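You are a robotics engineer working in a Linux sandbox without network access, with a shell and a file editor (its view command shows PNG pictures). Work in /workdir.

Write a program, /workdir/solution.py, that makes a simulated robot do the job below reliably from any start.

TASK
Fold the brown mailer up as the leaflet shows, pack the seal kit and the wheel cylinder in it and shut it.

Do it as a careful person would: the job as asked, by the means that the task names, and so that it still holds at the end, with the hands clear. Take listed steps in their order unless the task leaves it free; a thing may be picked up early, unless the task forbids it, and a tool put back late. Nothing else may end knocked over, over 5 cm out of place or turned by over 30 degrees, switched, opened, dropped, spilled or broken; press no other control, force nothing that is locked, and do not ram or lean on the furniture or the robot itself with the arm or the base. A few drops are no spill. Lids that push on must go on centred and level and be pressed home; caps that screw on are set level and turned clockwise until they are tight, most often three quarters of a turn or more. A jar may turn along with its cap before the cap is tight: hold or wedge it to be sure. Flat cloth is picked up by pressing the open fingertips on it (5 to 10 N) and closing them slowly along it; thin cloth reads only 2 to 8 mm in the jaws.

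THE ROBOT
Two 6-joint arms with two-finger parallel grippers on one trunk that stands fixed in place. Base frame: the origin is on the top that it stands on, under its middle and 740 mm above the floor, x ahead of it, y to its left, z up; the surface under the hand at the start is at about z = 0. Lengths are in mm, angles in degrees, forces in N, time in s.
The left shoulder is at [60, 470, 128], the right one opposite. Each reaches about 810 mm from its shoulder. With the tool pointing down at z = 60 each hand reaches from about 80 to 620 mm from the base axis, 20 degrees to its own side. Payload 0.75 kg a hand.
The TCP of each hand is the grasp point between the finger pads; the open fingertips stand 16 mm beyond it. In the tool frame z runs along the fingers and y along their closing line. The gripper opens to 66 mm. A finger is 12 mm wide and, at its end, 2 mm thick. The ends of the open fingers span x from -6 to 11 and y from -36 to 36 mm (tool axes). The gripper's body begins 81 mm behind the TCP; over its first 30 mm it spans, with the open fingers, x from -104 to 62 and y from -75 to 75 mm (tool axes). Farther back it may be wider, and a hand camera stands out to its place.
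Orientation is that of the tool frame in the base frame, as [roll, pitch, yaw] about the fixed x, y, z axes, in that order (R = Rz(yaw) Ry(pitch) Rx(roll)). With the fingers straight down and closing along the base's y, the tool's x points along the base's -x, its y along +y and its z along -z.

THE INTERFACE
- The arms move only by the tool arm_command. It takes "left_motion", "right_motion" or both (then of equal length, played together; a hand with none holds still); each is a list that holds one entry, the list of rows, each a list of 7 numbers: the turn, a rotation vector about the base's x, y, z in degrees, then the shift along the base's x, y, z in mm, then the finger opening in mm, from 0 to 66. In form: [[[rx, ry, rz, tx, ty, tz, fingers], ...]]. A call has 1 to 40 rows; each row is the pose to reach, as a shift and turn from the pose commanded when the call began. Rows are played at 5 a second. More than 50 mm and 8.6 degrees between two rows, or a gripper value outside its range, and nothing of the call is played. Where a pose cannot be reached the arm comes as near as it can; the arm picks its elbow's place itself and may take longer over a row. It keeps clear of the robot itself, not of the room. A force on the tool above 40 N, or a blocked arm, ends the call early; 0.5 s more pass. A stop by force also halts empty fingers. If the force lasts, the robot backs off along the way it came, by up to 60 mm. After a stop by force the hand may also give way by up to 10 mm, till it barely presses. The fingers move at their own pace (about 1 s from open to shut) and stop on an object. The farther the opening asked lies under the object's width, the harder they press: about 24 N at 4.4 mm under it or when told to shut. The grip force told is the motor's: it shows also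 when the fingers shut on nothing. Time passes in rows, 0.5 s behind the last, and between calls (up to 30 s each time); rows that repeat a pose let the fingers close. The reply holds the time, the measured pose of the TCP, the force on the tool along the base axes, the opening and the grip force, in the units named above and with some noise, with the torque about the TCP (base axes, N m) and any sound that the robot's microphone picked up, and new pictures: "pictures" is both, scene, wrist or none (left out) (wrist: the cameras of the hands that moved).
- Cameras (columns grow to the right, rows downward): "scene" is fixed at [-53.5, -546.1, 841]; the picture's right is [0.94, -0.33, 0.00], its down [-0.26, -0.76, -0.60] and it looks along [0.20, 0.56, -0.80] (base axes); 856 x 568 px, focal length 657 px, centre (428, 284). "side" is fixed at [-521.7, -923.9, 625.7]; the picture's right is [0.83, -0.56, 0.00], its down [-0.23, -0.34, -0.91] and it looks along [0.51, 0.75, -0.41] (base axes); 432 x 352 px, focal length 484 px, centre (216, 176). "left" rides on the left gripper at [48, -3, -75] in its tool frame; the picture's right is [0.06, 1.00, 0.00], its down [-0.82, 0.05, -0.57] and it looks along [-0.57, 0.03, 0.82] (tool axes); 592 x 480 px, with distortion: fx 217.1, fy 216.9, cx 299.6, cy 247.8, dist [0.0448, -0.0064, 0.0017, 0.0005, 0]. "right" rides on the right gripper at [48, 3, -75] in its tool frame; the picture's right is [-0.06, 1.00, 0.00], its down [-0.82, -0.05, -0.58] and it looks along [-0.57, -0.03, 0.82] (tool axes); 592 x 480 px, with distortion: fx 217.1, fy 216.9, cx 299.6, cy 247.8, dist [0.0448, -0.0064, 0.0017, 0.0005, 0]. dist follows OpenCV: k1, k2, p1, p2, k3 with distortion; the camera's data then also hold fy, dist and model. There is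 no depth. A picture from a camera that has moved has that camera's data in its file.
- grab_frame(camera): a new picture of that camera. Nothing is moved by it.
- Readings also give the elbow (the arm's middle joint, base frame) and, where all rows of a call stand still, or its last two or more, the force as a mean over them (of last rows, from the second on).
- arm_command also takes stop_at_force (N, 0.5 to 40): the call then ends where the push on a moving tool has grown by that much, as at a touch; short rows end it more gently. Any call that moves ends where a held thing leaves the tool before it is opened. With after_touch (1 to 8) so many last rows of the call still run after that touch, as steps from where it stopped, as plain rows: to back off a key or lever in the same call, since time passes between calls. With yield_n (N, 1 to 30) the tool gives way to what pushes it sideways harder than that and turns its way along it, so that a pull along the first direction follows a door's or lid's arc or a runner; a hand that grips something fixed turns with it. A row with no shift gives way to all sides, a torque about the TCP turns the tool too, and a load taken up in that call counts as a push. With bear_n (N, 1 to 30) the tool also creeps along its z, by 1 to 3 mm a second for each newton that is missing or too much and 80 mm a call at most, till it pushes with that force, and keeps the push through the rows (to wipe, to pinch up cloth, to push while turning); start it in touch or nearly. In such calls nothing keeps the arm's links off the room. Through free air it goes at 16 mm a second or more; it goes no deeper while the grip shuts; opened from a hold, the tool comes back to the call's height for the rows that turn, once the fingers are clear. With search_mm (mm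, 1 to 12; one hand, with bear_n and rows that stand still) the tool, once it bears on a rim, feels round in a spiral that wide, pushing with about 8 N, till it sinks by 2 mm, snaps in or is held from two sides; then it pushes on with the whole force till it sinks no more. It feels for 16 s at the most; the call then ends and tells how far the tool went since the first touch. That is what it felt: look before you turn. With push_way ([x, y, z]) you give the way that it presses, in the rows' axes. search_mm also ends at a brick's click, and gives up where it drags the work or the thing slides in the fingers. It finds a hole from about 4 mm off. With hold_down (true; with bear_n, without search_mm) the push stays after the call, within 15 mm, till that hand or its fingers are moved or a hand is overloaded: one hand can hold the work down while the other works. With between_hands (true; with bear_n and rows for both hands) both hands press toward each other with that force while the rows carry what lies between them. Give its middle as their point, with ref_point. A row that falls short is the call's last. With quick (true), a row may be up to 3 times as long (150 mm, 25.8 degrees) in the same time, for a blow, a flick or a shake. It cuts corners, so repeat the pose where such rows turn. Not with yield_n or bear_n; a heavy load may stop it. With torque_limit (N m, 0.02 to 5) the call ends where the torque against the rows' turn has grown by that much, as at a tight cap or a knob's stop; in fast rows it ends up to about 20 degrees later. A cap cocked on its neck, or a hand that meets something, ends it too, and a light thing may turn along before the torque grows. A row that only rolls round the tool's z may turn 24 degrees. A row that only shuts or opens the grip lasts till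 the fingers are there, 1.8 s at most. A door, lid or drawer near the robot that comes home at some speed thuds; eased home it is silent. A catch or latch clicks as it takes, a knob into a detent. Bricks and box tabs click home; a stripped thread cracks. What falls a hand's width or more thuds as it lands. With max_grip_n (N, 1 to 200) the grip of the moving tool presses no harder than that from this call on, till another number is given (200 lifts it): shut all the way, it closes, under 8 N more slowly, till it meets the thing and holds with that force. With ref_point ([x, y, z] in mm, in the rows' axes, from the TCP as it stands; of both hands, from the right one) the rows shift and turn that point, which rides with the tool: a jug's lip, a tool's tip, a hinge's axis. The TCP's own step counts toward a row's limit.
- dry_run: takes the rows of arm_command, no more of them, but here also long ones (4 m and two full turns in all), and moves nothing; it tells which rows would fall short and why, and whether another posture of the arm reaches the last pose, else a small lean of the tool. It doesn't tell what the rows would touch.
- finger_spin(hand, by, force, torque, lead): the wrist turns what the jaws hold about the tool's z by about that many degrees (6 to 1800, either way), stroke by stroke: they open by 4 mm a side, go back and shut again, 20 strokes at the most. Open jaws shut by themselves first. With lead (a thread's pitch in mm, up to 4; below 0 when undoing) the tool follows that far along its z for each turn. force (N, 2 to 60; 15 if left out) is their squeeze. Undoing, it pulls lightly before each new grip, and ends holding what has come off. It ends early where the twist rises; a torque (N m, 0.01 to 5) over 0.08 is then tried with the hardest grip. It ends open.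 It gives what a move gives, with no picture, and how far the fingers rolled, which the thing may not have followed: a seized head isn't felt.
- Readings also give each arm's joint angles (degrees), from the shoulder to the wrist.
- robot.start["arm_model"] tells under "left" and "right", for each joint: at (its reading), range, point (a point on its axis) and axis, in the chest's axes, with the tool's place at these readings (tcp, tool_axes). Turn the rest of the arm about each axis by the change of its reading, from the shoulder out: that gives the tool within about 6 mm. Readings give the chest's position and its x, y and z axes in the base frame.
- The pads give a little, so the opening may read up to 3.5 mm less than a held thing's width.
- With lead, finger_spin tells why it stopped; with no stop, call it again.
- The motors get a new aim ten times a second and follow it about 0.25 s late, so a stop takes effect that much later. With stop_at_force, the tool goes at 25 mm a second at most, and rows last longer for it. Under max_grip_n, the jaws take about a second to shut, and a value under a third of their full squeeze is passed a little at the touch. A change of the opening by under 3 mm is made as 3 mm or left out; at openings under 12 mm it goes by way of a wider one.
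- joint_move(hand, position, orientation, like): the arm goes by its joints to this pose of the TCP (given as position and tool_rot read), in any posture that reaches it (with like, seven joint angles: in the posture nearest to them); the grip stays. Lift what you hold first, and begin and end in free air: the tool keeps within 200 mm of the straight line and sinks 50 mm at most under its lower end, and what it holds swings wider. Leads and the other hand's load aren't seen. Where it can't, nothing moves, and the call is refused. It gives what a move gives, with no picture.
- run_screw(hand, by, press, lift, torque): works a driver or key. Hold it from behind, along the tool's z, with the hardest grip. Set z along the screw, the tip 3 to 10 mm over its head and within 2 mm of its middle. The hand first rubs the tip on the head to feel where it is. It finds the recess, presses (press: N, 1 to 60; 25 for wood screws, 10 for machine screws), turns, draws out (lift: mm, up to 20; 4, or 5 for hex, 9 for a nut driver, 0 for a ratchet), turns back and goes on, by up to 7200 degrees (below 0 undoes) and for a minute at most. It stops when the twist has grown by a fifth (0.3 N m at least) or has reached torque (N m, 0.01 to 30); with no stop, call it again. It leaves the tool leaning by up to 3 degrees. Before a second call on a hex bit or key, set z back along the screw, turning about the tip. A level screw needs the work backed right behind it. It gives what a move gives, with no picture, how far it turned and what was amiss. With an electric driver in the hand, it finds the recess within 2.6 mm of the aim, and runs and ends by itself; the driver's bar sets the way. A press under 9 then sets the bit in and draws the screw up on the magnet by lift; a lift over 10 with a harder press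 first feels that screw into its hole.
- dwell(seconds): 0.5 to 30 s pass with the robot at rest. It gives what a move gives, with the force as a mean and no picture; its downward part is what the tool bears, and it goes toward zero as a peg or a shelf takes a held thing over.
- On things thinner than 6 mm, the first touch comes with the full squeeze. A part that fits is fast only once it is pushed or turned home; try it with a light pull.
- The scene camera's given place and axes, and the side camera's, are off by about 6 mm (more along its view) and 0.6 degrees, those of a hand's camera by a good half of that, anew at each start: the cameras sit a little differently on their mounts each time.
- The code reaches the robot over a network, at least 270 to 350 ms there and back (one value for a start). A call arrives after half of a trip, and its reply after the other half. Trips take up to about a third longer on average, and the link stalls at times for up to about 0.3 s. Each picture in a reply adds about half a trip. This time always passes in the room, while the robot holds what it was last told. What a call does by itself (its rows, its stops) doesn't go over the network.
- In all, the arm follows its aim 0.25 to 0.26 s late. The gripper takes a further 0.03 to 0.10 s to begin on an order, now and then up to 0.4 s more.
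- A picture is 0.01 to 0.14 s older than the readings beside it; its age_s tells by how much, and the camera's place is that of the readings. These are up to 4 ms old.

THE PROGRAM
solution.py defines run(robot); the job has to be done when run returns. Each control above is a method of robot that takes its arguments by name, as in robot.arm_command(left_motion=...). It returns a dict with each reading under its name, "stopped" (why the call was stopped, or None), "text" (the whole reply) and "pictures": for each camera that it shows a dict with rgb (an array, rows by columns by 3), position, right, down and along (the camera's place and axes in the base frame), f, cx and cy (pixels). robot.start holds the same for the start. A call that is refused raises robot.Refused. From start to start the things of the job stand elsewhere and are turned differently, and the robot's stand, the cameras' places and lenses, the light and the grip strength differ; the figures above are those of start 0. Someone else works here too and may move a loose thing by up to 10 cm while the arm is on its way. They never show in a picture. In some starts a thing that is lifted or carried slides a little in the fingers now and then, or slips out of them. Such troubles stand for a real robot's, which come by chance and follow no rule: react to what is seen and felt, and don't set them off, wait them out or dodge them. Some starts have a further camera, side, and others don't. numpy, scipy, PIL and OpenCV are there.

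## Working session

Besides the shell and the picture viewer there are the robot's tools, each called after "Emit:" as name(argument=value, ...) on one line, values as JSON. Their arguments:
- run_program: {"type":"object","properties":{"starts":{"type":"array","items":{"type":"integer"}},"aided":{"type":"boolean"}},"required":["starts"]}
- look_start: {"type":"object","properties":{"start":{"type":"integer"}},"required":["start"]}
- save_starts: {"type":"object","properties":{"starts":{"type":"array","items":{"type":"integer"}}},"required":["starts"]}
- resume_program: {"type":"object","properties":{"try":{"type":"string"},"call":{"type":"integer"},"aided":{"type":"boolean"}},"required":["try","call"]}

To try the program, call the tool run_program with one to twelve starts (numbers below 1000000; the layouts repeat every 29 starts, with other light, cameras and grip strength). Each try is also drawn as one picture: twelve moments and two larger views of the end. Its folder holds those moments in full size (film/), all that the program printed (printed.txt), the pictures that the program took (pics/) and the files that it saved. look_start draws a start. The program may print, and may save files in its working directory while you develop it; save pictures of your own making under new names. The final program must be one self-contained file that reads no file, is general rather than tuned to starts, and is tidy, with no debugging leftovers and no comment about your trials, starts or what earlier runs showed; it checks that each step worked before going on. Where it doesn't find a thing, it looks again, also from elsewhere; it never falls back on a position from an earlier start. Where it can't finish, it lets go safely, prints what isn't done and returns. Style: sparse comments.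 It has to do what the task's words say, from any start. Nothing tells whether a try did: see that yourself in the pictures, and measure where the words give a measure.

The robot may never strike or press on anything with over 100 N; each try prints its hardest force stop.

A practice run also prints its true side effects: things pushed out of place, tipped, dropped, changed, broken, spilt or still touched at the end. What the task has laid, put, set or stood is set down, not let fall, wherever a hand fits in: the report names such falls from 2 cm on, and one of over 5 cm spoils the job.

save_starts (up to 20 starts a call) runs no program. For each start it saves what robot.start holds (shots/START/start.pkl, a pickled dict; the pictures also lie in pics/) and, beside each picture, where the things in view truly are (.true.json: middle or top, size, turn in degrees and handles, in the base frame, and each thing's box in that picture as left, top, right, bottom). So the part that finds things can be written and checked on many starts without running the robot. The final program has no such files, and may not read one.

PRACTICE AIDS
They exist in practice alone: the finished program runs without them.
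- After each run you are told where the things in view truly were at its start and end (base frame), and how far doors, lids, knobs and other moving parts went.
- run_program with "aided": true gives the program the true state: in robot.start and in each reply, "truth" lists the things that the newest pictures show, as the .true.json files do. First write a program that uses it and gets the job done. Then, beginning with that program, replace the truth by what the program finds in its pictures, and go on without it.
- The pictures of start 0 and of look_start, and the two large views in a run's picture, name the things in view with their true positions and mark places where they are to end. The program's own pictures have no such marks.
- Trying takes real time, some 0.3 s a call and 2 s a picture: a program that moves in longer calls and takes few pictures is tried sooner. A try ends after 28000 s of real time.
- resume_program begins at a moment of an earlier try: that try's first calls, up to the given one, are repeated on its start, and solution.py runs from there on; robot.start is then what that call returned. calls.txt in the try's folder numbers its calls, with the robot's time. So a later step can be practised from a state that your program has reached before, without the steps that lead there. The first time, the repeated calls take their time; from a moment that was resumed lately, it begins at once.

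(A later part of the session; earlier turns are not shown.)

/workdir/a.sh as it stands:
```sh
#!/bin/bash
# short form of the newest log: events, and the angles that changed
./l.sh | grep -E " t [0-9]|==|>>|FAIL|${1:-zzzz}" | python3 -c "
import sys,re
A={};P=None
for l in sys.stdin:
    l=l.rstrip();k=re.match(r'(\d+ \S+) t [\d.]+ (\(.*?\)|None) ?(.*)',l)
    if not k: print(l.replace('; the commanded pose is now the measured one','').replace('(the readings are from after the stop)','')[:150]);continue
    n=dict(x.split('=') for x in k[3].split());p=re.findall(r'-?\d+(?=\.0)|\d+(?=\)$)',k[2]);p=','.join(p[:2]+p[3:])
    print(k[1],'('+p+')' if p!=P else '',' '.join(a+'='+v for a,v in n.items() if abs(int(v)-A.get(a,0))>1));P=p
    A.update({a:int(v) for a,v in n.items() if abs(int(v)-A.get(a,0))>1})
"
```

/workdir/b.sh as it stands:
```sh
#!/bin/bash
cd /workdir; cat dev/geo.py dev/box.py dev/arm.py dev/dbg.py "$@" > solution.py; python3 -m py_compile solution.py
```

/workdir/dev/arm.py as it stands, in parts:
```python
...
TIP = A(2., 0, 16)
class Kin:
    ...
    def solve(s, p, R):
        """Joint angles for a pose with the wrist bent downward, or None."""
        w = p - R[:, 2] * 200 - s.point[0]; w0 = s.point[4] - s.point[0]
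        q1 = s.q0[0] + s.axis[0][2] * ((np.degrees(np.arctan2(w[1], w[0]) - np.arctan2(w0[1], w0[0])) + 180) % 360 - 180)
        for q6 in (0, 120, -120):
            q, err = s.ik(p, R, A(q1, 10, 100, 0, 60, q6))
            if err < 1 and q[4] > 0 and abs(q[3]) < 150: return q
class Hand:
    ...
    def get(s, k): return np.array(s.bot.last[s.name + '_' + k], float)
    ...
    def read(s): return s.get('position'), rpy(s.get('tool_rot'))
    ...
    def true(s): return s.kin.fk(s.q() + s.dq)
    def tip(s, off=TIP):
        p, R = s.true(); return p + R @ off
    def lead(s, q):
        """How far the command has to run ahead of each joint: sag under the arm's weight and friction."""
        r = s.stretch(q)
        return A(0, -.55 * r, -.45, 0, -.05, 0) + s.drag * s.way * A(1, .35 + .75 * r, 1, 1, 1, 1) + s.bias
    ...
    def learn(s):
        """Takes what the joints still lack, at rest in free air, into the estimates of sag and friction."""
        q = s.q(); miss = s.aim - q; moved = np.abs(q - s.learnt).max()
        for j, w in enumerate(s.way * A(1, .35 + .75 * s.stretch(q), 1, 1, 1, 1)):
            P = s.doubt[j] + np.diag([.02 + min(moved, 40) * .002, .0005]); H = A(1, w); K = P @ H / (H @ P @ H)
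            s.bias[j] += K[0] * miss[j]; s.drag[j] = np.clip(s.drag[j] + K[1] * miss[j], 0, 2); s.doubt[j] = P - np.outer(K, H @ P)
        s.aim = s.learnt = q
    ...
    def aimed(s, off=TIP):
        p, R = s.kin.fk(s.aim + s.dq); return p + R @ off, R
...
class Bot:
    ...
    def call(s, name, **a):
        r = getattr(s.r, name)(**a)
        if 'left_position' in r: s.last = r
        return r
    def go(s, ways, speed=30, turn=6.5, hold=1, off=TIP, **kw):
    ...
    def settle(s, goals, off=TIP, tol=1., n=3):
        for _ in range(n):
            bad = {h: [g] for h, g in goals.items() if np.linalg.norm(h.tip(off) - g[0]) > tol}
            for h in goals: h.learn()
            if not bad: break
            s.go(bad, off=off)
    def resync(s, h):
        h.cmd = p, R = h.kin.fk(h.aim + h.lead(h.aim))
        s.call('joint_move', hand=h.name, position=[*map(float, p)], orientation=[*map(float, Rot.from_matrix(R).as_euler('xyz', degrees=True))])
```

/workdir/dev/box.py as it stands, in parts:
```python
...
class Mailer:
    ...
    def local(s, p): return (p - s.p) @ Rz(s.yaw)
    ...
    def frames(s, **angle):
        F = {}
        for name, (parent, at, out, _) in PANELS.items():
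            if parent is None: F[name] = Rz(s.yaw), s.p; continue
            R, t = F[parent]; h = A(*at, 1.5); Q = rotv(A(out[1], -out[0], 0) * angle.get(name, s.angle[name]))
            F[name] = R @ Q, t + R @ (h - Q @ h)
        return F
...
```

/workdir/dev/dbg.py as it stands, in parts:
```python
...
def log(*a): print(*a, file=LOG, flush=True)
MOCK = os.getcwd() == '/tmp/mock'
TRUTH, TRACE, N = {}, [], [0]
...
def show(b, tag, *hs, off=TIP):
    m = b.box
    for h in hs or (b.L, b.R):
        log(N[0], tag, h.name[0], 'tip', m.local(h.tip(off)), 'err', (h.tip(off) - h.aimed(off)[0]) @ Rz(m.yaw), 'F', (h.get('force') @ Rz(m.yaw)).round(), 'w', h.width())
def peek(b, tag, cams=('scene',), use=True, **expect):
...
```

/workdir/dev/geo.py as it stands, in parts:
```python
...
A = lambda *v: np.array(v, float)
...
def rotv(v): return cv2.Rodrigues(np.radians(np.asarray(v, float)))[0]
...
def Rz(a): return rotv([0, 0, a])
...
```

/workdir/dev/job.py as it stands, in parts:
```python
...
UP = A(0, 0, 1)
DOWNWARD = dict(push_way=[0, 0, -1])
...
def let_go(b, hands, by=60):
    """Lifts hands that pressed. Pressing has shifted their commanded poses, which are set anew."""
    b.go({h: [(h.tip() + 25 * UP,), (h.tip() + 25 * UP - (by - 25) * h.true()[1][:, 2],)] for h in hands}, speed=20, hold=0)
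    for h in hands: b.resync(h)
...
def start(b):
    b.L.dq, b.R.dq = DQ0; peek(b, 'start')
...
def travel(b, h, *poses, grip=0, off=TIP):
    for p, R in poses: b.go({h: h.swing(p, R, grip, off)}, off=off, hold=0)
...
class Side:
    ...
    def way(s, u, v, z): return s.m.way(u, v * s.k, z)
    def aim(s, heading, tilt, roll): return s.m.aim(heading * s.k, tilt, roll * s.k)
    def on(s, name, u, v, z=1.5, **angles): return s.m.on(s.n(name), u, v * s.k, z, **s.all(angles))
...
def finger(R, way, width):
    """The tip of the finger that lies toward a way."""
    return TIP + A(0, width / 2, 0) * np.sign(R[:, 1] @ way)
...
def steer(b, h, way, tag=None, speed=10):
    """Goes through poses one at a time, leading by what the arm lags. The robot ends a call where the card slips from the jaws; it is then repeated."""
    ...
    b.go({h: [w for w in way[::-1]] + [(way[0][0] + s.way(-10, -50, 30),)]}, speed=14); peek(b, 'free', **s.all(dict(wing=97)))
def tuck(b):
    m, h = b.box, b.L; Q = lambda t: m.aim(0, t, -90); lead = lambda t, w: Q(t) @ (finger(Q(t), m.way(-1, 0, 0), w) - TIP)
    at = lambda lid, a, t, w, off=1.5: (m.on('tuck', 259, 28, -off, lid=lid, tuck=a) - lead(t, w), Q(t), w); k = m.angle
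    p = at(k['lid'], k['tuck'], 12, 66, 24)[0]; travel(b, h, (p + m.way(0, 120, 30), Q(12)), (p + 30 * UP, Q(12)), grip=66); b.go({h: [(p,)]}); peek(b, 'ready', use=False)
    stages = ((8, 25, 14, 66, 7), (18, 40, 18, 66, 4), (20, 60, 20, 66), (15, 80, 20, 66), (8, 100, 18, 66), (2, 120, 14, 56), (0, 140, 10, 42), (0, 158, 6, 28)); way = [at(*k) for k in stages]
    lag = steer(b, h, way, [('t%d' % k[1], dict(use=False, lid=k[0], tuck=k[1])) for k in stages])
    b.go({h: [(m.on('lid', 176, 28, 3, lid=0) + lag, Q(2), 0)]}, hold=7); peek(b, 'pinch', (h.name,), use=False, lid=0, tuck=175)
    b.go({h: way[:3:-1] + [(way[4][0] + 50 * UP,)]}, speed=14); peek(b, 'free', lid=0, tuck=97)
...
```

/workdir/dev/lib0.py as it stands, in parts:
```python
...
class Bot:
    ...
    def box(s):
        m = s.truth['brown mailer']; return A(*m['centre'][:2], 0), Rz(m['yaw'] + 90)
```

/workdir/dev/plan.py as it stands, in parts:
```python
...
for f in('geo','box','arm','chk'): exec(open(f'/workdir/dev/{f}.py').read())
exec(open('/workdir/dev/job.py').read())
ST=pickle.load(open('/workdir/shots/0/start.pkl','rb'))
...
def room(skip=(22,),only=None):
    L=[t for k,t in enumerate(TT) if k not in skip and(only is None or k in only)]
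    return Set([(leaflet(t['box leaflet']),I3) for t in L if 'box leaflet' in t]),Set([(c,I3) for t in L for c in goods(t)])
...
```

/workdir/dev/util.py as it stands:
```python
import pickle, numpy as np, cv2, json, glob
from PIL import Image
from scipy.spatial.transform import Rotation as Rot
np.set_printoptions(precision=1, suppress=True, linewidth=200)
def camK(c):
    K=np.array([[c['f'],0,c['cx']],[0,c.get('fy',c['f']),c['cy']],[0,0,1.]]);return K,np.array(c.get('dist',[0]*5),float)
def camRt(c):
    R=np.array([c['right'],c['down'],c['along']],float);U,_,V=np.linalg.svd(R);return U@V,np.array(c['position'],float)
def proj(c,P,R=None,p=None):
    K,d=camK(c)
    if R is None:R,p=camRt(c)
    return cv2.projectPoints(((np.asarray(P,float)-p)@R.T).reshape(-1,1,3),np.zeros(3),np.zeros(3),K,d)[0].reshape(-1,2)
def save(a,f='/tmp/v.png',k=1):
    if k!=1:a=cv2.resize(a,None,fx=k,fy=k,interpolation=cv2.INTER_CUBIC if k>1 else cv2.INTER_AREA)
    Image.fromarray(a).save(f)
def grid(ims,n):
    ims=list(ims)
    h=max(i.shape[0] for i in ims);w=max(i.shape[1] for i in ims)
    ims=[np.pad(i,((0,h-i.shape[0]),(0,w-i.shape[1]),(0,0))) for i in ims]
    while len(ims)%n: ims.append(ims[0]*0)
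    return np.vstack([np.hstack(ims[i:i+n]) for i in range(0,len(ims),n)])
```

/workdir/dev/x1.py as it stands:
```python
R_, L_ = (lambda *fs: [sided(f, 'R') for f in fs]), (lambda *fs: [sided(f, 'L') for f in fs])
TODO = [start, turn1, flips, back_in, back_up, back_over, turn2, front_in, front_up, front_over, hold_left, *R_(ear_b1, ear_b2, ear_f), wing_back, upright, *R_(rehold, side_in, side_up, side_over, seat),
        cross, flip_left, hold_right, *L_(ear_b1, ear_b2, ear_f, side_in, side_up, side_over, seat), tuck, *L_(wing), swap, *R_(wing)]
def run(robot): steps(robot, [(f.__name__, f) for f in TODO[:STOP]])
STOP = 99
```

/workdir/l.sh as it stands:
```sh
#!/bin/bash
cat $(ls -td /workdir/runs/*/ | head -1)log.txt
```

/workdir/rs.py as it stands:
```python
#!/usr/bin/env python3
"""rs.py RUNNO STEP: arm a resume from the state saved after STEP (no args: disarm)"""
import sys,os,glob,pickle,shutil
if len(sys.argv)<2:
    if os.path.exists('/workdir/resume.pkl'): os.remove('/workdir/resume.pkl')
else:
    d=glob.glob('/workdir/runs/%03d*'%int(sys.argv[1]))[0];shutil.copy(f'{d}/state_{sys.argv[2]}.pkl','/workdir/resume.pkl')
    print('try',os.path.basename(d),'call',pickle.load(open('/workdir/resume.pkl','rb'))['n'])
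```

View /tmp/v.png

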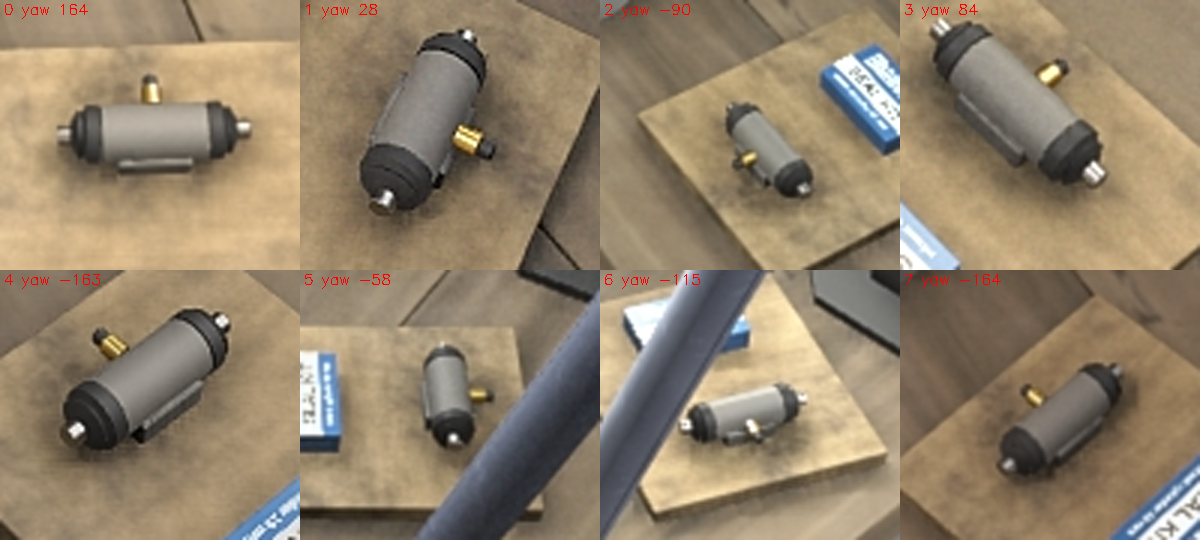

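```bash
cd /workdir; python3 - <<'E'
s=open('dev/job.py').read()
s=s[:s.index('def tuck(b):')]
s+='''def leave(b):
    L, R, m = b.L, b.R, b.box; travel(b, L, (m.at(-40, 230, 190), m.aim(-90, 20, 0))); let_go(b, [R], 120)
def item(b, name):
    if not MOCK: peek(b, 'goods')
    t = TRUTH.get(name) or {t['name']: t for t in b.r.start['truth']}[name]; yaw = t['yaw']
    return A(*t['centre'][:2], 0) + Rz(yaw) @ A(0, 6.5 * (name != 'seal kit'), 0), yaw
def put(b, name, along, z, width, v, turn):
    """Carries a thing into the tray. It is held along from its middle, with the fingertips z above the board."""
    m, h = b.box, b.R; p, yaw = item(b, name); yaw += turn; Q = aim(yaw, 11, 180); p = p + Rz(yaw) @ A(along, 0, 12 + z)
    travel(b, h, (p + 110 * UP, Q), grip=66); b.go({h: [(p + 40 * UP,)]}, speed=20); b.settle({h: (p + 35 * UP, Q)}); peek(b, 'above', ('right',), use=False)
    b.go({h: [(p,)]}, speed=10); b.settle({h: (p, Q)}, n=1); b.go({h: [(None, None, 0)]}, hold=7); low = h.tip()[2]; show(b, 'grip', h)
    b.go({h: [(p + 120 * UP,)]}, speed=15); peek(b, 'lifted', ('right',), use=False); Q = m.aim(0, 11, 180); p = m.at(2 + along, v, low - 9)
    travel(b, h, (p + 110 * UP, Q)); b.settle({h: (p + 85 * UP, Q)}); peek(b, 'over'); b.go({h: [(p + 10 * UP,)]}, speed=12); b.settle({h: (p + 6 * UP, Q)}, n=2)
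    b.go({h: [(p,)]}, speed=4); show(b, 'down', h); peek(b, 'down', use=False); b.go({h: [(None, None, width + 12)]}, hold=4); b.go({h: [(p + 110 * UP,)]}, speed=15); peek(b, 'put')
    log('  ', name, TRUTH.get(name) and (m.local(A(*TRUTH[name]['centre'])), TRUTH[name]['yaw'], TRUTH[name]['tilt']))
def solvable(b, name, along):
    """Of the two ways to take a thing, the one that leaves the wrist the most room."""
    p, yaw = item(b, name); q = [b.R.kin.solve(p + 40 * UP, aim(yaw + t, 11, 180)) for t in (0, 180)]
    return 180 * int(np.argmin([999 if k is None else abs(k[5]) for k in q]))
def pack(b):
    travel(b, b.R, (A(300, -130, 190), aim(70, 0, 0)))
    turn = solvable(b, 'wheel cylinder', 15); side = 1 if turn else -1
    put(b, 'seal kit', 0, 4, 46, -side * 22, solvable(b, 'seal kit', 0)); put(b, 'wheel cylinder', 15, 7, 26, side * 28, turn)
def grip_wall(b, s):
    """Takes the side wall in the jaws and bears down on it."""
    m, h = b.box, s.work; Q = rotv(m.way(0, -30, 0)) @ s.aim(90, 0, 90); p = s.at(-6, -83.5, 40); up = -Q[:, 2]
    travel(b, h, (p + 90 * up, Q), grip=40); b.settle({h: (p + 45 * up, Q)}, n=2); b.go({h: [(p,)]}, speed=12); peek(b, 'astride', use=False); b.go({h: [(None, None, 0)]}, hold=6); b.go({h: [(None,)]}, hold=6, bear_n=12, **DOWNWARD)
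    show(b, 'wall', h); peek(b, 'wall')
def loose(b, s):
    h = s.work; p, Q = h.true(); b.go({h: [(None, None, 36)]}, hold=3); b.go({h: [(h.tip() - 90 * Q[:, 2],)]}, speed=15, hold=0); b.resync(h); travel(b, h, (s.at(-70, -220, 170), s.aim(90, 30, 0)), grip=36)
def tuck(b):
    m, h = b.box, b.R; Q = lambda t: m.aim(180, t, -90); lead = lambda t, w: Q(t) @ (finger(Q(t), m.way(-1, 0, 0), w) - TIP)
    at = lambda lid, a, r, t, w, off=1.5: (m.on('tuck', 216 + r, -15, -off, lid=lid, tuck=a) - lead(t, w), Q(t), w); k = m.angle
    p = at(k['lid'], k['tuck'], 43, 0, 66, 24)[0]; travel(b, h, (p + m.way(-20, -120, 45), Q(0)), (p + 45 * UP, Q(0)), grip=66); b.go({h: [(p,)]}); h.learn(); peek(b, 'ready', use=False)
    stages = ((4, 22, 43, 0, 66, 5), (12, 38, 43, 0, 66, 3), (14, 60, 40, 0, 66), (12, 80, 36, 4, 66), (8, 100, 32, 10, 60), (6, 120, 29, 16, 46))
    steer(b, h, [at(*k) for k in stages], [('t%d' % k[1], dict(use=False, lid=k[0], tuck=k[1])) for k in stages])
def corner(m, lid, a, tilt, r=29):
    """The jaws astride the crease between lid and tuck flap, the front finger r from it on the flap."""
    Q = m.aim(180, tilt, -90); y = Q[:, 1] * np.sign(Q[:, 1] @ m.way(1, 0, 0)); p = m.on('tuck', 216 + r, -15, 0, lid=lid, tuck=a); F, t = m.frames(lid=lid)['lid']
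    w = (t - p) @ F[:, 2] / (y @ F[:, 2]); return p + y * w / 2, Q, w
def close(b):
    m, h = b.box, b.R; stages = ((6, 122, 20), (18, 122, 10), (30, 122, -2), (42, 122, -13), (52, 122, -22), (60, 122, -26), (67, 122, -28))
    steer(b, h, [corner(m, *k) for k in stages], [('c%d' % k[0], dict(use=False, lid=k[0], tuck=k[1])) for k in stages])
    Q = lambda t: m.aim(180, t, -90); at = lambda a, t, w: (m.on('lid', 190, -15, -1, lid=a) - Q(t) @ (finger(Q(t), m.way(1, 0, 0), w) - TIP), Q(t), w)
    stages = ((67, -12, 48), (68, 2, 66), (75, 8, 66), (82, 10, 66), (88, 10, 66), (92, 10, 66), (95, 10, 66))
    steer(b, h, [at(*k) for k in stages], [('p%d' % k[0], dict(use=False, lid=min(k[0], 90), tuck=100)) for k in stages]); show(b, 'shut', h)
    b.go({h: [(h.tip() + 80 * UP,)]}, speed=10); peek(b, 'end'); b.call('dwell', seconds=8); peek(b, 'end')
'''
open('dev/job.py','w').write(s)
s=open('dev/x1.py').read()
s=s.replace("tuck, *L_(wing), swap, *R_(wing)]","leave, pack,\n        *R_(grip_wall), *L_(wing), *R_(loose), *L_(grip_wall), *R_(wing), tuck, *L_(loose), close]")
open('dev/x1.py','w').write(s)
E
./b.sh dev/job.py dev/x1.py; time OWN=1 Q=1 ./mock.py 0 2>&1 | cut -c1-230
```

```text
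above [ 21.  76. -61.] [-11.  62. -56.] rway:7(rail/tuck)
lifted [ 21.  76. -61.] [-10.  82. -60.] 
over [ 21.  76. -61.] [ -10.   83. -103.] 
down [ 21.  76. -61.] [ -11.   70. -100.] 
put [ 21.  76. -61.] [ -10.   88. -104.] 
above [ 21.  76. -61.] [-12.  59. -66.] 
lifted [ 21.  76. -61.] [-11.  77. -70.] 
FAIL ValueError('unreachable right [285.  91. 120.]') [('pack', 589, "put(b, 'seal kit', 0, 4, 46, -side * 22, solvable(b, 'seal kit', 0)); put(b, 'wheel cylind"), ('put', 579, "travel(b, h, (p + 110 * UP, Q)); b.settle({h: (p + 8
left [  30.  -32.  112.   -8.   61. -107.] [ 62.  -4. 125.  21.  76. -61.] maxstep [3. 2. 1. 2. 1. 4.]
right [  55.  -34.   48.  -14.   51. -104.] [ 98.  43. 151.  13.  89. 130.] maxstep [ 6.  7. 13.  1.  5.  6.]
real	0m1.811s
user	0m1.911s
sys	0m0.059s
```

```bash
cd /workdir; python3 - <<'E'
s=open('dev/job.py').read()
s=s.replace("def put(b, name, along, z, width, v, turn):","def put(b, name, along, z, width, v, turn, lean=0):")
s=s.replace("yaw += turn; Q = aim(yaw, 11, 180); p","yaw += turn; hand = rotv([lean, 0, 0]) @ aim(0, 10, 180); Q = Rz(yaw) @ hand; p")
s=s.replace("Q = m.aim(0, 11, 180); p = m.at(2 + along, v, low - 9)","Q = Rz(m.yaw) @ hand; p = m.at(2 + along, v, low - 9)")
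s=s.replace("travel(b, h, (p + 110 * UP, Q)); b.settle({h: (p + 85 * UP, Q)})","travel(b, h, (p + m.way(0, -60, 100), Q), (p + 90 * UP, Q)); b.settle({h: (p + 80 * UP, Q)})").replace("b.go({h: [(p + 110 * UP,)]}, speed=15); peek(b, 'put')","b.go({h: [(p + 85 * UP,)]}, speed=15); peek(b, 'put')")
s=s.replace("""side = 1 if turn else -1
    put(b, 'seal kit', 0, 4, 46, -side * 22, solvable(b, 'seal kit', 0)); put(b, 'wheel cylinder', 15, 7, 26, side * 28, turn)""","""
    put(b, 'seal kit', 0, 4, 46, -19, solvable(b, 'seal kit', 0)); put(b, 'wheel cylinder', 15, 7, 26, 30 if turn else 38, turn, 12)""")
open('dev/job.py','w').write(s)
E
./b.sh dev/job.py dev/x1.py; time OWN=1 Q=1 ./mock.py 0 2>&1 | cut -c1-230
```

```text
above [ 21.  76. -61.] [-10.  61. -58.] rway:7(rail/tuck)
lifted [ 21.  76. -61.] [ -9.  82. -61.] 
over [ 21.  76. -61.] [  -9.   84. -103.] 
down [ 21.  76. -61.] [ -10.   71. -101.] 
put [ 21.  76. -61.] [  -9.   85. -103.] 
above [ 21.  76. -61.] [-17.  47. -59.] 
lifted [ 21.  76. -61.] [-14.  66. -66.] 
over [ 21.  76. -61.] [  -6.   74. -103.] rway:-1(cam/tuck) rbox:2(cam/tuck)
down [ 21.  76. -61.] [  -6.   61. -102.] rbox:-3(cam/lid)
put [ 21.  76. -61.] [  -5.   76. -104.] rbox:1(cam/tuck)
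astride [ 21.  76. -61.] [-34.  60. -80.] 
wall [ 21.  76. -61.] [-34.  60. -80.] rbox:-5(finger/outerR)
ready [  77.   56. -118.] [-34.  60. -80.] rbox:-5(finger/outerR)
half [  82.   49. -116.] [-34.  60. -80.] rbox:-5(finger/outerR)
w80 [  80.   51. -115.] [-34.  60. -80.] rbox:-5(finger/outerR)
w100 [  81.   49. -114.] [-34.  60. -80.] rbox:-5(finger/outerR)
w120 [  82.   47. -114.] [-34.  60. -80.] rbox:-5(finger/outerR)
w138 [  83.   46. -113.] [-34.  60. -80.] rbox:-5(finger/outerR)
w154 [  83.   45. -113.] [-34.  60. -80.] rbox:-5(finger/outerR)
pinch [  83.   46. -113.] [-34.  60. -80.] lbox:-6(finger/lid) rbox:-5(finger/outerR)
free [  73.   59. -111.] [-34.  60. -80.] rbox:-5(finger/outerR)
astride [-36.  49. -80.] [ 21.  52. -39.] lway:-4(rail/tuck)
wall [-36.  49. -80.] [ 21.  52. -39.] lbox:-5(finger/outerL)
ready [-36.  49. -80.] [  77.   43. -102.] lbox:-5(finger/outerL)
half [-36.  49. -80.] [  83.   34. -102.] lbox:-5(finger/outerL)
w80 [-36.  49. -80.] [  79.   38. -100.] lbox:-5(finger/outerL)
w100 [-36.  49. -80.] [ 79.  36. -99.] lbox:-5(finger/outerL)
w120 [-36.  49. -80.] [ 79.  35. -97.] lbox:-5(finger/outerL)
w138 [-36.  49. -80.] [ 78.  34. -96.] lbox:-5(finger/outerL)
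w154 [-36.  49. -80.] [ 78.  34. -95.] lbox:-5(finger/outerL)
pinch [-36.  49. -80.] [ 78.  35. -95.] lbox:-5(finger/outerL) rbox:-6(finger/lid)
free [-36.  49. -80.] [ 74.  42. -97.] lbox:-5(finger/outerL)
FAIL ValueError('unreachable right [367.9 -72.  255.6]') [('tuck', 600, "p = at(k['lid'], k['tuck'], 43, 0, 66, 24)[0]; travel(b, h, (p + m.way(-20, -120, 45), Q(0"), ('travel', 415, 'for p, R in poses: b.go({h: h.swing(p, R, grip
left [   7.  -32.  103.  -36.   45. -119.] [ 80.   9. 135.  83.  76. -61.] maxstep [ 6.  6.  4.  8.  4. 10.]
right [  29.  -34.   44.  -34.   34. -105.] [ 97.  47. 151.  83.  89. 130.] maxstep [ 6.  8. 14.  7.  6. 10.]
real	0m3.027s
user	0m3.159s
sys	0m0.056s
```

```bash
cd /workdir; python3 - <<'E'
s=open('dev/job.py').read()
s=s.replace("aim(0, 10, 180); Q","aim(0, 13 + along / 3, 180); Q").replace("put(b, 'seal kit', 0, 4,","put(b, 'seal kit', 4, 4,")
s=s.replace("m, h = b.box, b.R; Q = lambda t: m.aim(180, t, -90)","m, h = b.box, b.L; Q = lambda t: m.aim(180, t, 90)").replace("216 + r, -15,","216 + r, 20,").replace("p + m.way(-20, -120, 45)","p + m.way(-20, 140, 45)")
s=s.replace("m.aim(180, tilt, -90)","m.aim(180, tilt, 90)").replace("m, h = b.box, b.R; stages = ((6","m, h = b.box, b.L; stages = ((6").replace("m.aim(180, t, -90); at = lambda a, t, w: (m.on('lid', 190, -15,","m.aim(180, t, 90); at = lambda a, t, w: (m.on('lid', 190, 20,")
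s=s.replace("travel(b, h, (p + 90 * up, Q), grip=40)","travel(b, h, (p + 110 * up + s.way(-10, -60, 0), Q), (p + 70 * up, Q), grip=40)")
open('dev/job.py','w').write(s)
s=open('dev/x1.py').read()
s=s.replace("*R_(grip_wall), *L_(wing), *R_(loose), *L_(grip_wall), *R_(wing), tuck, *L_(loose), close]","*L_(grip_wall), *R_(wing), *L_(loose), *R_(grip_wall), *L_(wing), tuck, *R_(loose), close]")
open('dev/x1.py','w').write(s)
E
./b.sh dev/job.py dev/x1.py; time OWN=1 Q=1 ./mock.py 0 draw 90 15 t60 t120 c30 c67 p68 p88 2>&1 | sed 's/[lr]box:-5(finger.outer.)//' | cut -c1-230
```

```text
above [ 21.  76. -61.] [-14.  63. -52.] rway:7(rail/tuck)
lifted [ 21.  76. -61.] [-13.  83. -57.] 
over [ 21.  76. -61.] [ -14.   81. -101.] 
down [ 21.  76. -61.] [-15.  69. -98.] 
put [ 21.  76. -61.] [ -14.   82. -101.] 
above [ 21.  76. -61.] [-27.  52. -46.] 
lifted [ 21.  76. -61.] [-22.  70. -55.] 
over [ 21.  76. -61.] [-15.  69. -97.] rway:11(cam/tuck)
down [ 21.  76. -61.] [-16.  58. -94.] rbox:6(rail/front)
put [ 21.  76. -61.] [-14.  71. -98.] 
astride [-36.  49. -80.] [-14.  71. -98.] hh:-22(rail/block)
wall [-36.  49. -80.] [-14.  71. -98.] 
ready [-36.  49. -80.] [  77.   43. -102.] hh:17(body/block) rway:-15(rail/tuck) 
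half [-36.  49. -80.] [  83.   34. -102.] 
w80 [-36.  49. -80.] [  79.   38. -100.] 
w100 [-36.  49. -80.] [ 79.  36. -99.] 
w120 [-36.  49. -80.] [ 79.  35. -97.] 
w138 [-36.  49. -80.] [ 78.  34. -96.] 
w154 [-36.  49. -80.] [ 78.  34. -95.] 
pinch [-36.  49. -80.] [ 78.  35. -95.]  rbox:-6(finger/lid)
free [-36.  49. -80.] [ 74.  42. -97.] 
astride [ 31.  68. -67.] [-34.  60. -81.] 
wall [ 31.  68. -67.] [-34.  60. -81.] 
ready [  77.   56. -118.] [-34.  60. -81.] 
half [  82.   49. -116.] [-34.  60. -81.] 
w80 [  80.   51. -115.] [-34.  60. -81.] 
w100 [  81.   49. -114.] [-34.  60. -81.] 
w120 [  82.   47. -114.] [-34.  60. -81.] 
w138 [  83.   46. -113.] [-34.  60. -81.] 
w154 [  83.   45. -113.] [-34.  60. -81.] 
pinch [  83.   46. -113.] [-34.  60. -81.] lbox:-6(finger/lid) 
free [  73.   59. -111.] [-34.  60. -81.] 
FAIL ValueError('unreachable left [387.9  83.  255.6]') [('tuck', 600, "p = at(k['lid'], k['tuck'], 43, 0, 66, 24)[0]; travel(b, h, (p + m.way(-20, 140, 45), Q(0)"), ('travel', 415, 'for p, R in poses: b.go({h: h.swing(p, R, grip,
left [   7.  -39.   71.  -36.   45. -119.] [ 82.   9. 136.  83. 101. -51.] maxstep [ 7.  7.  5.  7.  4. 11.]
right [  29.  -33.   50.  -34.   34. -105.] [100.  45. 151.  83.  89. 130.] maxstep [ 6.  7. 13.  6.  6.  6.]
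real	0m4.982s
user	0m4.749s
sys	0m0.103s
```

View /tmp/v.png

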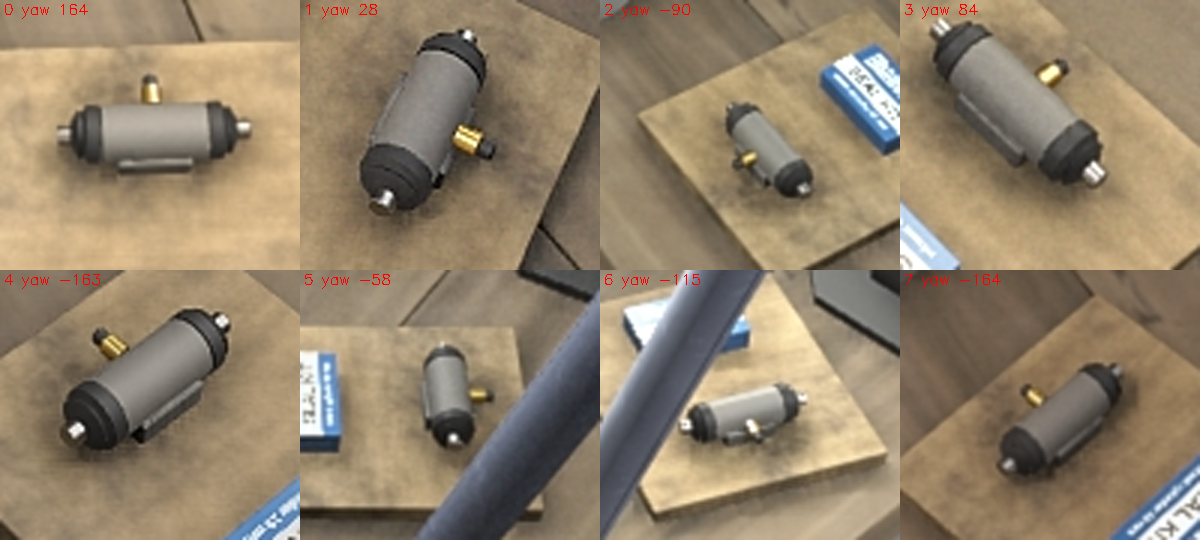

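```bash
cd /workdir; python3 - <<'E'
s=open('dev/job.py').read()
s=s.replace("def tuck(b):","def astride(m, tilt): return rotv(m.way(0, tilt, 0)) @ m.aim(-90, 32, 0)\ndef tuck(b):")
s=s.replace("lambda t: m.aim(180, t, 90)","lambda t: astride(m, t)") if 0 else s
i=s.index("def tuck(b):");a,c=s[:i],s[i:]
c=c.replace("m.aim(180, t, 90)","astride(m, t)").replace("m.aim(180, tilt, 90)","astride(m, tilt)").replace("travel(b, h, (p + m.way(-20, 140, 45), Q(0)), (p + 45 * UP, Q(0)), grip=66)","travel(b, h, (p + m.way(-15, 140, 0), Q(0)), (p + m.way(0, 80, 0), Q(0)), grip=66)").replace(" 20, -off"," 10, -off").replace("216 + r, 20,","216 + r, 10,").replace("190, 20,","190, 10,")
s=a+c
s=s.replace("38, turn, 12)\n","38, turn, 12)\n    travel(b, b.R, (b.box.at(-50, -60, 130), b.R.aimed()[1]), (b.box.at(-60, -200, 150), b.box.aim(90, 30, 0)))\n")
open('dev/job.py','w').write(s)
E
./b.sh dev/job.py dev/x1.py; time OWN=1 Q=1 ./mock.py 0 draw 90 15 t60 t120 c30 c67 p68 p88 2>&1 | sed 's/[lr]box:-5(finger.outer.)//' | cut -c1-230 | grep -vE "^w[0-9]|^half|^above|^lifted|^over|^down|^put"
```

```text
astride [-36.  49. -80.] [ 22.  48. -40.] 
wall [-36.  49. -80.] [ 22.  48. -40.] 
ready [-36.  49. -80.] [  77.   43. -102.] 
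pinch [-36.  49. -80.] [ 78.  35. -95.]  rbox:-6(finger/lid)
free [-36.  49. -80.] [ 74.  42. -97.] 
astride [ 31.  68. -67.] [-34.  60. -81.] 
wall [ 31.  68. -67.] [-34.  60. -81.] 
ready [  77.   56. -118.] [-34.  60. -81.] 
pinch [  83.   46. -113.] [-34.  60. -81.] lbox:-6(finger/lid) 
free [  73.   59. -111.] [-34.  60. -81.] 
ready [ 29.  69. -55.] [-34.  60. -81.] 
t22 [ 28.  63. -51.] [-34.  60. -81.] lbox:-0(finger/tuck) 
t38 [ 27.  59. -49.] [-34.  60. -81.] 
t60 [ 28.  55. -50.] [-34.  60. -81.] 
t80 [ 32.  57. -52.] [-34.  60. -81.] 
t100 [ 36.  61. -55.] [-34.  60. -81.] 
t120 [ 40.  66. -56.] [-34.  60. -81.] 
c6 [ 43.  68. -55.] [ 21.  52. -39.] 
c18 [ 37.  57. -55.] [ 21.  52. -39.] 
c30 [ 28.  43. -51.] [ 21.  52. -39.] 
c42 [ 13.  31. -40.] [ 21.  52. -39.] 
c52 [-10.  22. -20.] [ 21.  52. -39.] 
c60 [-27.  19.  -3.] [ 21.  52. -39.] lwp:9(/)
c67 [-39.  18.   9.] [ 21.  52. -39.] lwp:8(/)
p67 [ 12.  26. -35.] [ 21.  52. -39.] lwp:9(/)
p68 [ 32.  38. -50.] [ 21.  52. -39.] 
p75 [ 39.  42. -54.] [ 21.  52. -39.] 
p82 [ 42.  43. -56.] [ 21.  52. -39.] 
p88 [ 43.  41. -57.] [ 21.  52. -39.] 
p92 [ 43.  40. -58.] [ 21.  52. -39.] 
p95 [ 44.  40. -59.] [ 21.  52. -39.] 
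end [ 35.  52. -46.] [ 21.  52. -39.] 
end [ 35.  52. -46.] [ 21.  52. -39.] 
mock ok
left [   7.  -39.   77.  -39.   18. -119.] [ 82.  15. 136.  83.  76.   9.] maxstep [ 7.  7.  9. 21.  7. 19.]
right [  29.  -33.   50.  -34.   34. -105.] [100.  45. 151.  83.  89. 130.] maxstep [ 6.  7. 13.  9.  6. 12.]
real	0m6.741s
user	0m6.848s
sys	0m0.094s
```

View /tmp/v.png

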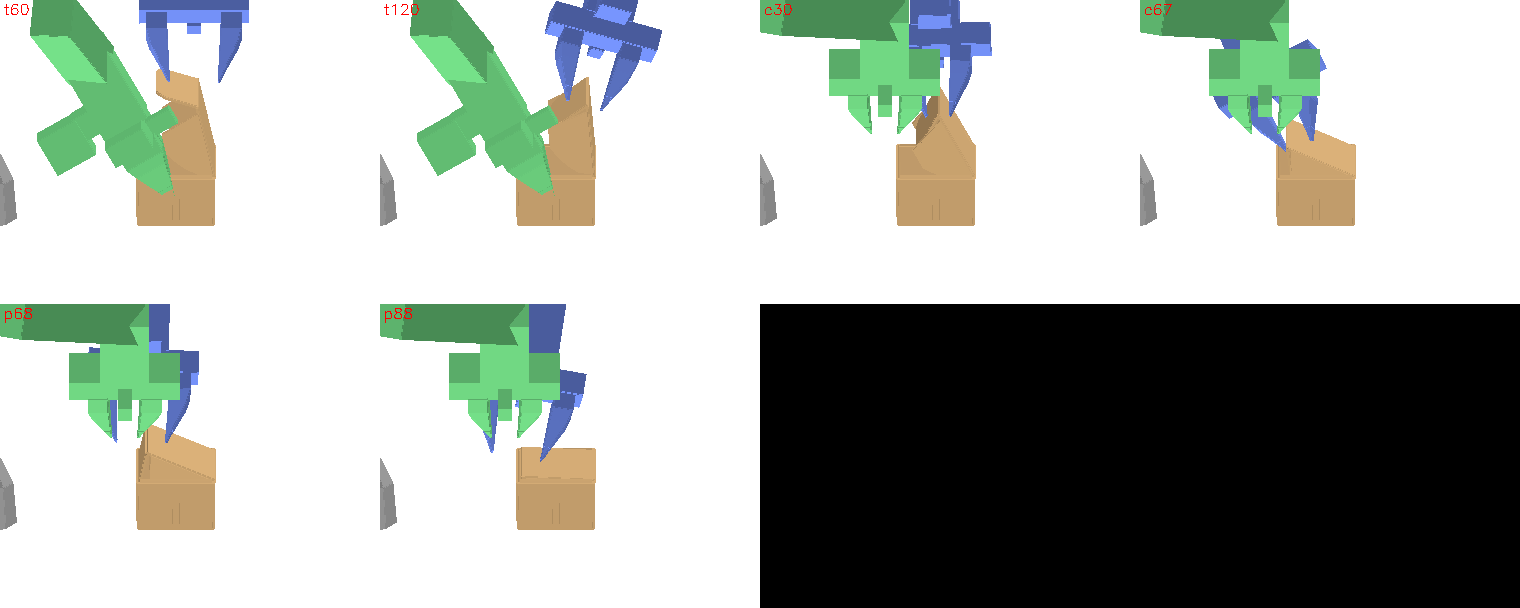

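```bash
cd /workdir; python3 - <<'E'
s=open('dev/job.py').read()
s=s.replace("@ m.aim(-90, 32, 0)","@ m.aim(-90, np.interp(tilt, (-25, 0), (16, 32)), 0)")
open('dev/job.py','w').write(s)
E
./b.sh dev/job.py dev/x1.py; OWN=1 Q=1 ./mock.py 0 2>&1 | tail -14 | cut -c1-200; ./rs.py 72 seatL
```

```text
c60 [-26.  43.  -1.] [ 21.  52. -39.] 
c67 [-31.  41.   4.] [ 21.  52. -39.] 
p67 [  2.  36. -24.] [ 21.  52. -39.] 
p68 [ 32.  38. -50.] [ 21.  52. -39.] 
p75 [ 39.  42. -54.] [ 21.  52. -39.] 
p82 [ 42.  43. -56.] [ 21.  52. -39.] 
p88 [ 43.  41. -57.] [ 21.  52. -39.] 
p92 [ 43.  40. -58.] [ 21.  52. -39.] 
p95 [ 44.  40. -59.] [ 21.  52. -39.] 
end [ 35.  52. -46.] [ 21.  52. -39.] 
end [ 35.  52. -46.] [ 21.  52. -39.] 
mock ok
left [   7.  -39.   77.  -36.   35. -119.] [ 82.  15. 136.  83.  76.   4.] maxstep [ 7.  7.  9. 12.  6. 12.]
right [  29.  -33.   50.  -34.   34. -105.] [100.  45. 151.  83.  89. 130.] maxstep [ 6.  7. 13.  9.  6. 12.]
try 072_start0 call 421
```

Emit:
resume_program(try="072_start0", call=421, aided=true)

```text
start 0: the program ran to its end; ended at 969 s after 169 calls; force stops 0; side effects: none; picture: runs/073_start0/film.png
truly, at the start (base frame, mm): brown mailer middle [159.0, 145.0, 2.0], turned -79.0 degrees; seal kit middle [77.0, -302.0, 20.0], turned 164.0 degrees; brown mailer inside top [163.0, 146.0, 3.0], turned -79.0 degrees; wheel cylinder middle [104.0, -210.0, 25.0], turned 164.0 degrees; brown mailer right lid wing middle [341.0, 77.0, 2.0], turned to 0.0 degrees (shut 90.0, open 0.0); brown mailer right back ear middle [260.0, 55.0, 2.0], turned to 0.0 degrees (shut 90.0, open 0.0); brown mailer lid middle [322.0, 176.0, 2.0], turned to -0.0 degrees (shut 90.0, open 0.0); brown mailer tuck flap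 middle [399.0, 191.0, 2.0], turned to -0.0 degrees (shut 90.0, open 0.0); brown mailer back wall middle [241.0, 161.0, 2.0], turned to -0.0 degrees (shut 90.0, open 0.0); blue shorts middle [345.0, -374.0, 33.0], its own corners (two of the hem, then the upper outer ends) [[337.0, -426.0, 1.0], [454.0, -421.0, 1.0], [468.0, -313.0, 3.0], [319.0, -286.0, 3.0]], the middle of its top edge [424.0, -358.0, 1.0], 18% lying open; box leaflet middle [577.0, 127.0, 133.0], turned -96.0 degrees; brown mailer right outer wall middle [182.0, 26.0, 2.0], turned to -0.0 degrees (shut 90.0, open 0.0); brown mailer right wall top middle [188.0, -9.0, 2.0], turned to -0.0 degrees (shut 90.0, open 0.0); brown mailer right inner wall middle [195.0, -43.0, 2.0], turned to -0.0 degrees (shut 90.0, open 0.0); brown mailer left lid wing middle [303.0, 275.0, 2.0], turned to 0.0 degrees (shut 90.0, open 0.0); brown mailer left back ear middle [220.0, 266.0, 2.0], turned to 0.0 degrees (shut 90.0, open 0.0)
truly, at the end (base frame, mm): brown mailer middle [216.0, 60.0, 2.0], turned -97.0 degrees; seal kit middle [215.0, 38.0, 11.0], turned 173.0 degrees; brown mailer inside top [220.0, 60.0, 3.0], turned -97.0 degrees; wheel cylinder middle [222.0, 96.0, 16.0], turned 172.0 degrees; brown mailer tuck flap middle [160.0, 68.0, 138.0], turned to 13.1 degrees (shut 90.0, open 0.0); brown mailer lid middle [226.0, 59.0, 96.0], turned to 52.4 degrees (shut 90.0, open 0.0); brown mailer left lid wing middle [241.0, 158.0, 99.0], turned to -8.5 degrees (shut 90.0, open 0.0); brown mailer right lid wing middle [214.0, -41.0, 98.0], turned to -5.7 degrees (shut 90.0, open 0.0); brown mailer right wall top middle [205.0, -24.0, 66.0], turned to 94.2 degrees (shut 90.0, open 0.0); brown mailer front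 wall middle [164.0, 67.0, 34.0], turned to 89.6 degrees (shut 90.0, open 0.0); brown mailer back wall middle [266.0, 54.0, 34.0], turned to 90.9 degrees (shut 90.0, open 0.0); brown mailer left inner wall middle [226.0, 141.0, 34.0], turned to 84.4 degrees (shut 90.0, open 0.0); brown mailer left outer wall middle [227.0, 148.0, 34.0], turned to 89.6 degrees (shut 90.0, open 0.0); brown mailer left front ear middle [198.0, 149.0, 33.0], turned to 89.4 degrees (shut 90.0, open 0.0); brown mailer left back ear middle [255.0, 141.0, 32.0], turned to 89.5 degrees (shut 90.0, open 0.0); brown mailer right outer wall middle [204.0, -27.0, 34.0], turned to 89.6 degrees (shut 90.0, open 0.0)
truly, parts that move: brown mailer right lid wing turns from 90 (shut) to 0 (open) degrees: 0 at the start, -27.1 to 17.4 on the way, -5.7 at the end; brown mailer right back ear turns from 90 (shut) to 0 (open) degrees: 0 at the start, 0 to 89.8 on the way, 89.5 at the end; brown mailer lid turns from 90 (shut) to 0 (open) degrees: -0 at the start, -7.7 to 87.8 on the way, 52.4 at the end; brown mailer tuck flap turns from 90 (shut) to 0 (open) degrees: -0 at the start, -0 to 16.7 on the way, 13.1 at the end; brown mailer back wall turns from 90 (shut) to 0 (open) degrees: -0 at the start, -0 to 91.2 on the way, 90.9 at the end; brown mailer right outer wall turns from 90 (shut) to 0 (open) degrees: -0 at the start, -0 to 90.3 on the way, 89.6 at the end; brown mailer right wall top turns from 90 (shut) to 0 (open) degrees: -0 at the start, -0 to 94.2 on the way, 94.2 at the end; brown mailer right inner wall turns from 90 (shut) to 0 (open) degrees: -0 at the start, -0 to 97.5 on the way, 95.4 at the end
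```

```bash
cd /workdir; ./a.sh "grip|down r|wall l|wall r|kit|cyl|shut"; ./v.py w=380 n=4 wall_scene half w154 pinch free_scene
```

```text
== leave
== pack
426 goods (267,62,0,0) lid=-8 tuck=15 fearL=89 outerL=90 topL=82 fearR=89 bearR=90 wingR=-2 outerR=90 topR=82 innerR=97
427 goods  
428 goods  
434 above  front=89 back=89 bearL=90 innerL=97
437 grip r tip [-185.2 -365.4   15.4] err [ 0.9 -0.3 -0.6] F [-1.  0.  5.] w 44.3
439 lifted  
445 over  
449 down r tip [  7.4 -19.1   7.1] err [ 1.4 -0.1  0.7] F [1. 6. 7.] w 44.3
450 down  
453 put  
   seal kit (array([  0., -19.,  11.]), 179.0, 0)
454 goods  
458 above  
461 grip r tip [-150.1 -282.2   18.3] err [ 0.3  0.2 -0.7] F [-4.  1. 13.] w 30.8
463 lifted  
469 over  
473 down r tip [18.2 29.7 13.7] err [ 1.2 -0.3  4.5] F [ -6. -13.   8.] w 29.7
474 down  
477 put  
   wheel cylinder (array([ 1., 35., 16.]), 179.0, 0)
== grip_wallL
484 astride  
486 wall l tip [-3.8 82.  40.1] err [ 2.2 -1.5  0.1] F [-2.  3. 13.] w 8.6
487 wall (268,63,0,0) 
== wingR
490 ready  
492 half (268,63,-1,0) back=91 lid=16 wingR=17
494 w80 (267,62,-1,0) lid=18 wingR=14
496 w100  lid=23
498 w120  lid=26 topR=85
500 w138  
502 w154  lid=22 wingR=9
504 pinch  lid=10 wingR=7
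506 free (266,62,-2,0) lid=3 wingR=2
== looseL
== grip_wallR
516 astride (265,62,-2,0) innerR=95
518 wall r tip [ -5.1 -83.1  38.6] err [ 0.9  0.4 -1.4] F [-2.  3. 15.] w 8.6
519 wall (266,63,-2,0) 
== wingL
522 ready  
524 half (265,63,-1,0) wingL=29 topL=87 innerL=92
526 w80 (262,64,1,0) lid=23 wingL=23 topL=95 innerL=84
528 w100  lid=32 wingL=15
530 w120  wingL=12
532 w138  lid=29
534 w154  lid=24 wingL=14
536 pinch  lid=9
538 free  lid=7 wingL=12
== tuck
542 ready  
544 t22  
546 t38  lid=18
548 t60  lid=27 tuck=17
550 t80  lid=30
552 t100  lid=28
554 t120  lid=24
== looseR
== close
560 c6 (256,63,-1,0) lid=20
562 c18 (242,63,-2,0) lid=23
564 c30  lid=37
566 c42  lid=53 wingR=-9 topR=88
568 c52 (241,63,-3,0) lid=68 wingL=-11 wingR=-19
570 c60  lid=77 wingL=-17 wingR=-23 topR=90
572 c67 (240,63,-3,0) lid=87 wingL=-24 wingR=-27 topR=93
574 p67 (227,62,-6,0) lid=77 tuck=13 wingL=-18 wingR=-20
576 p68 (215,61,-7,0) lid=72 wingL=-14 wingR=-17
578 p75  lid=75 wingL=-16 wingR=-19
580 p82  lid=78 wingL=-18 wingR=-21
582 p88  lid=80 wingL=-20
584 p92  lid=88 wingL=-24 wingR=-26
586 p95 (216,59,-8,0) 
586 shut l tip [-54.2   6.5  76.8] err [ 3.6 -5.1 20.2] F [-2.  8. 26.] w 64.5
588 end (216,60,-7,0) lid=52 wingL=-8 wingR=-6
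590 end  
```

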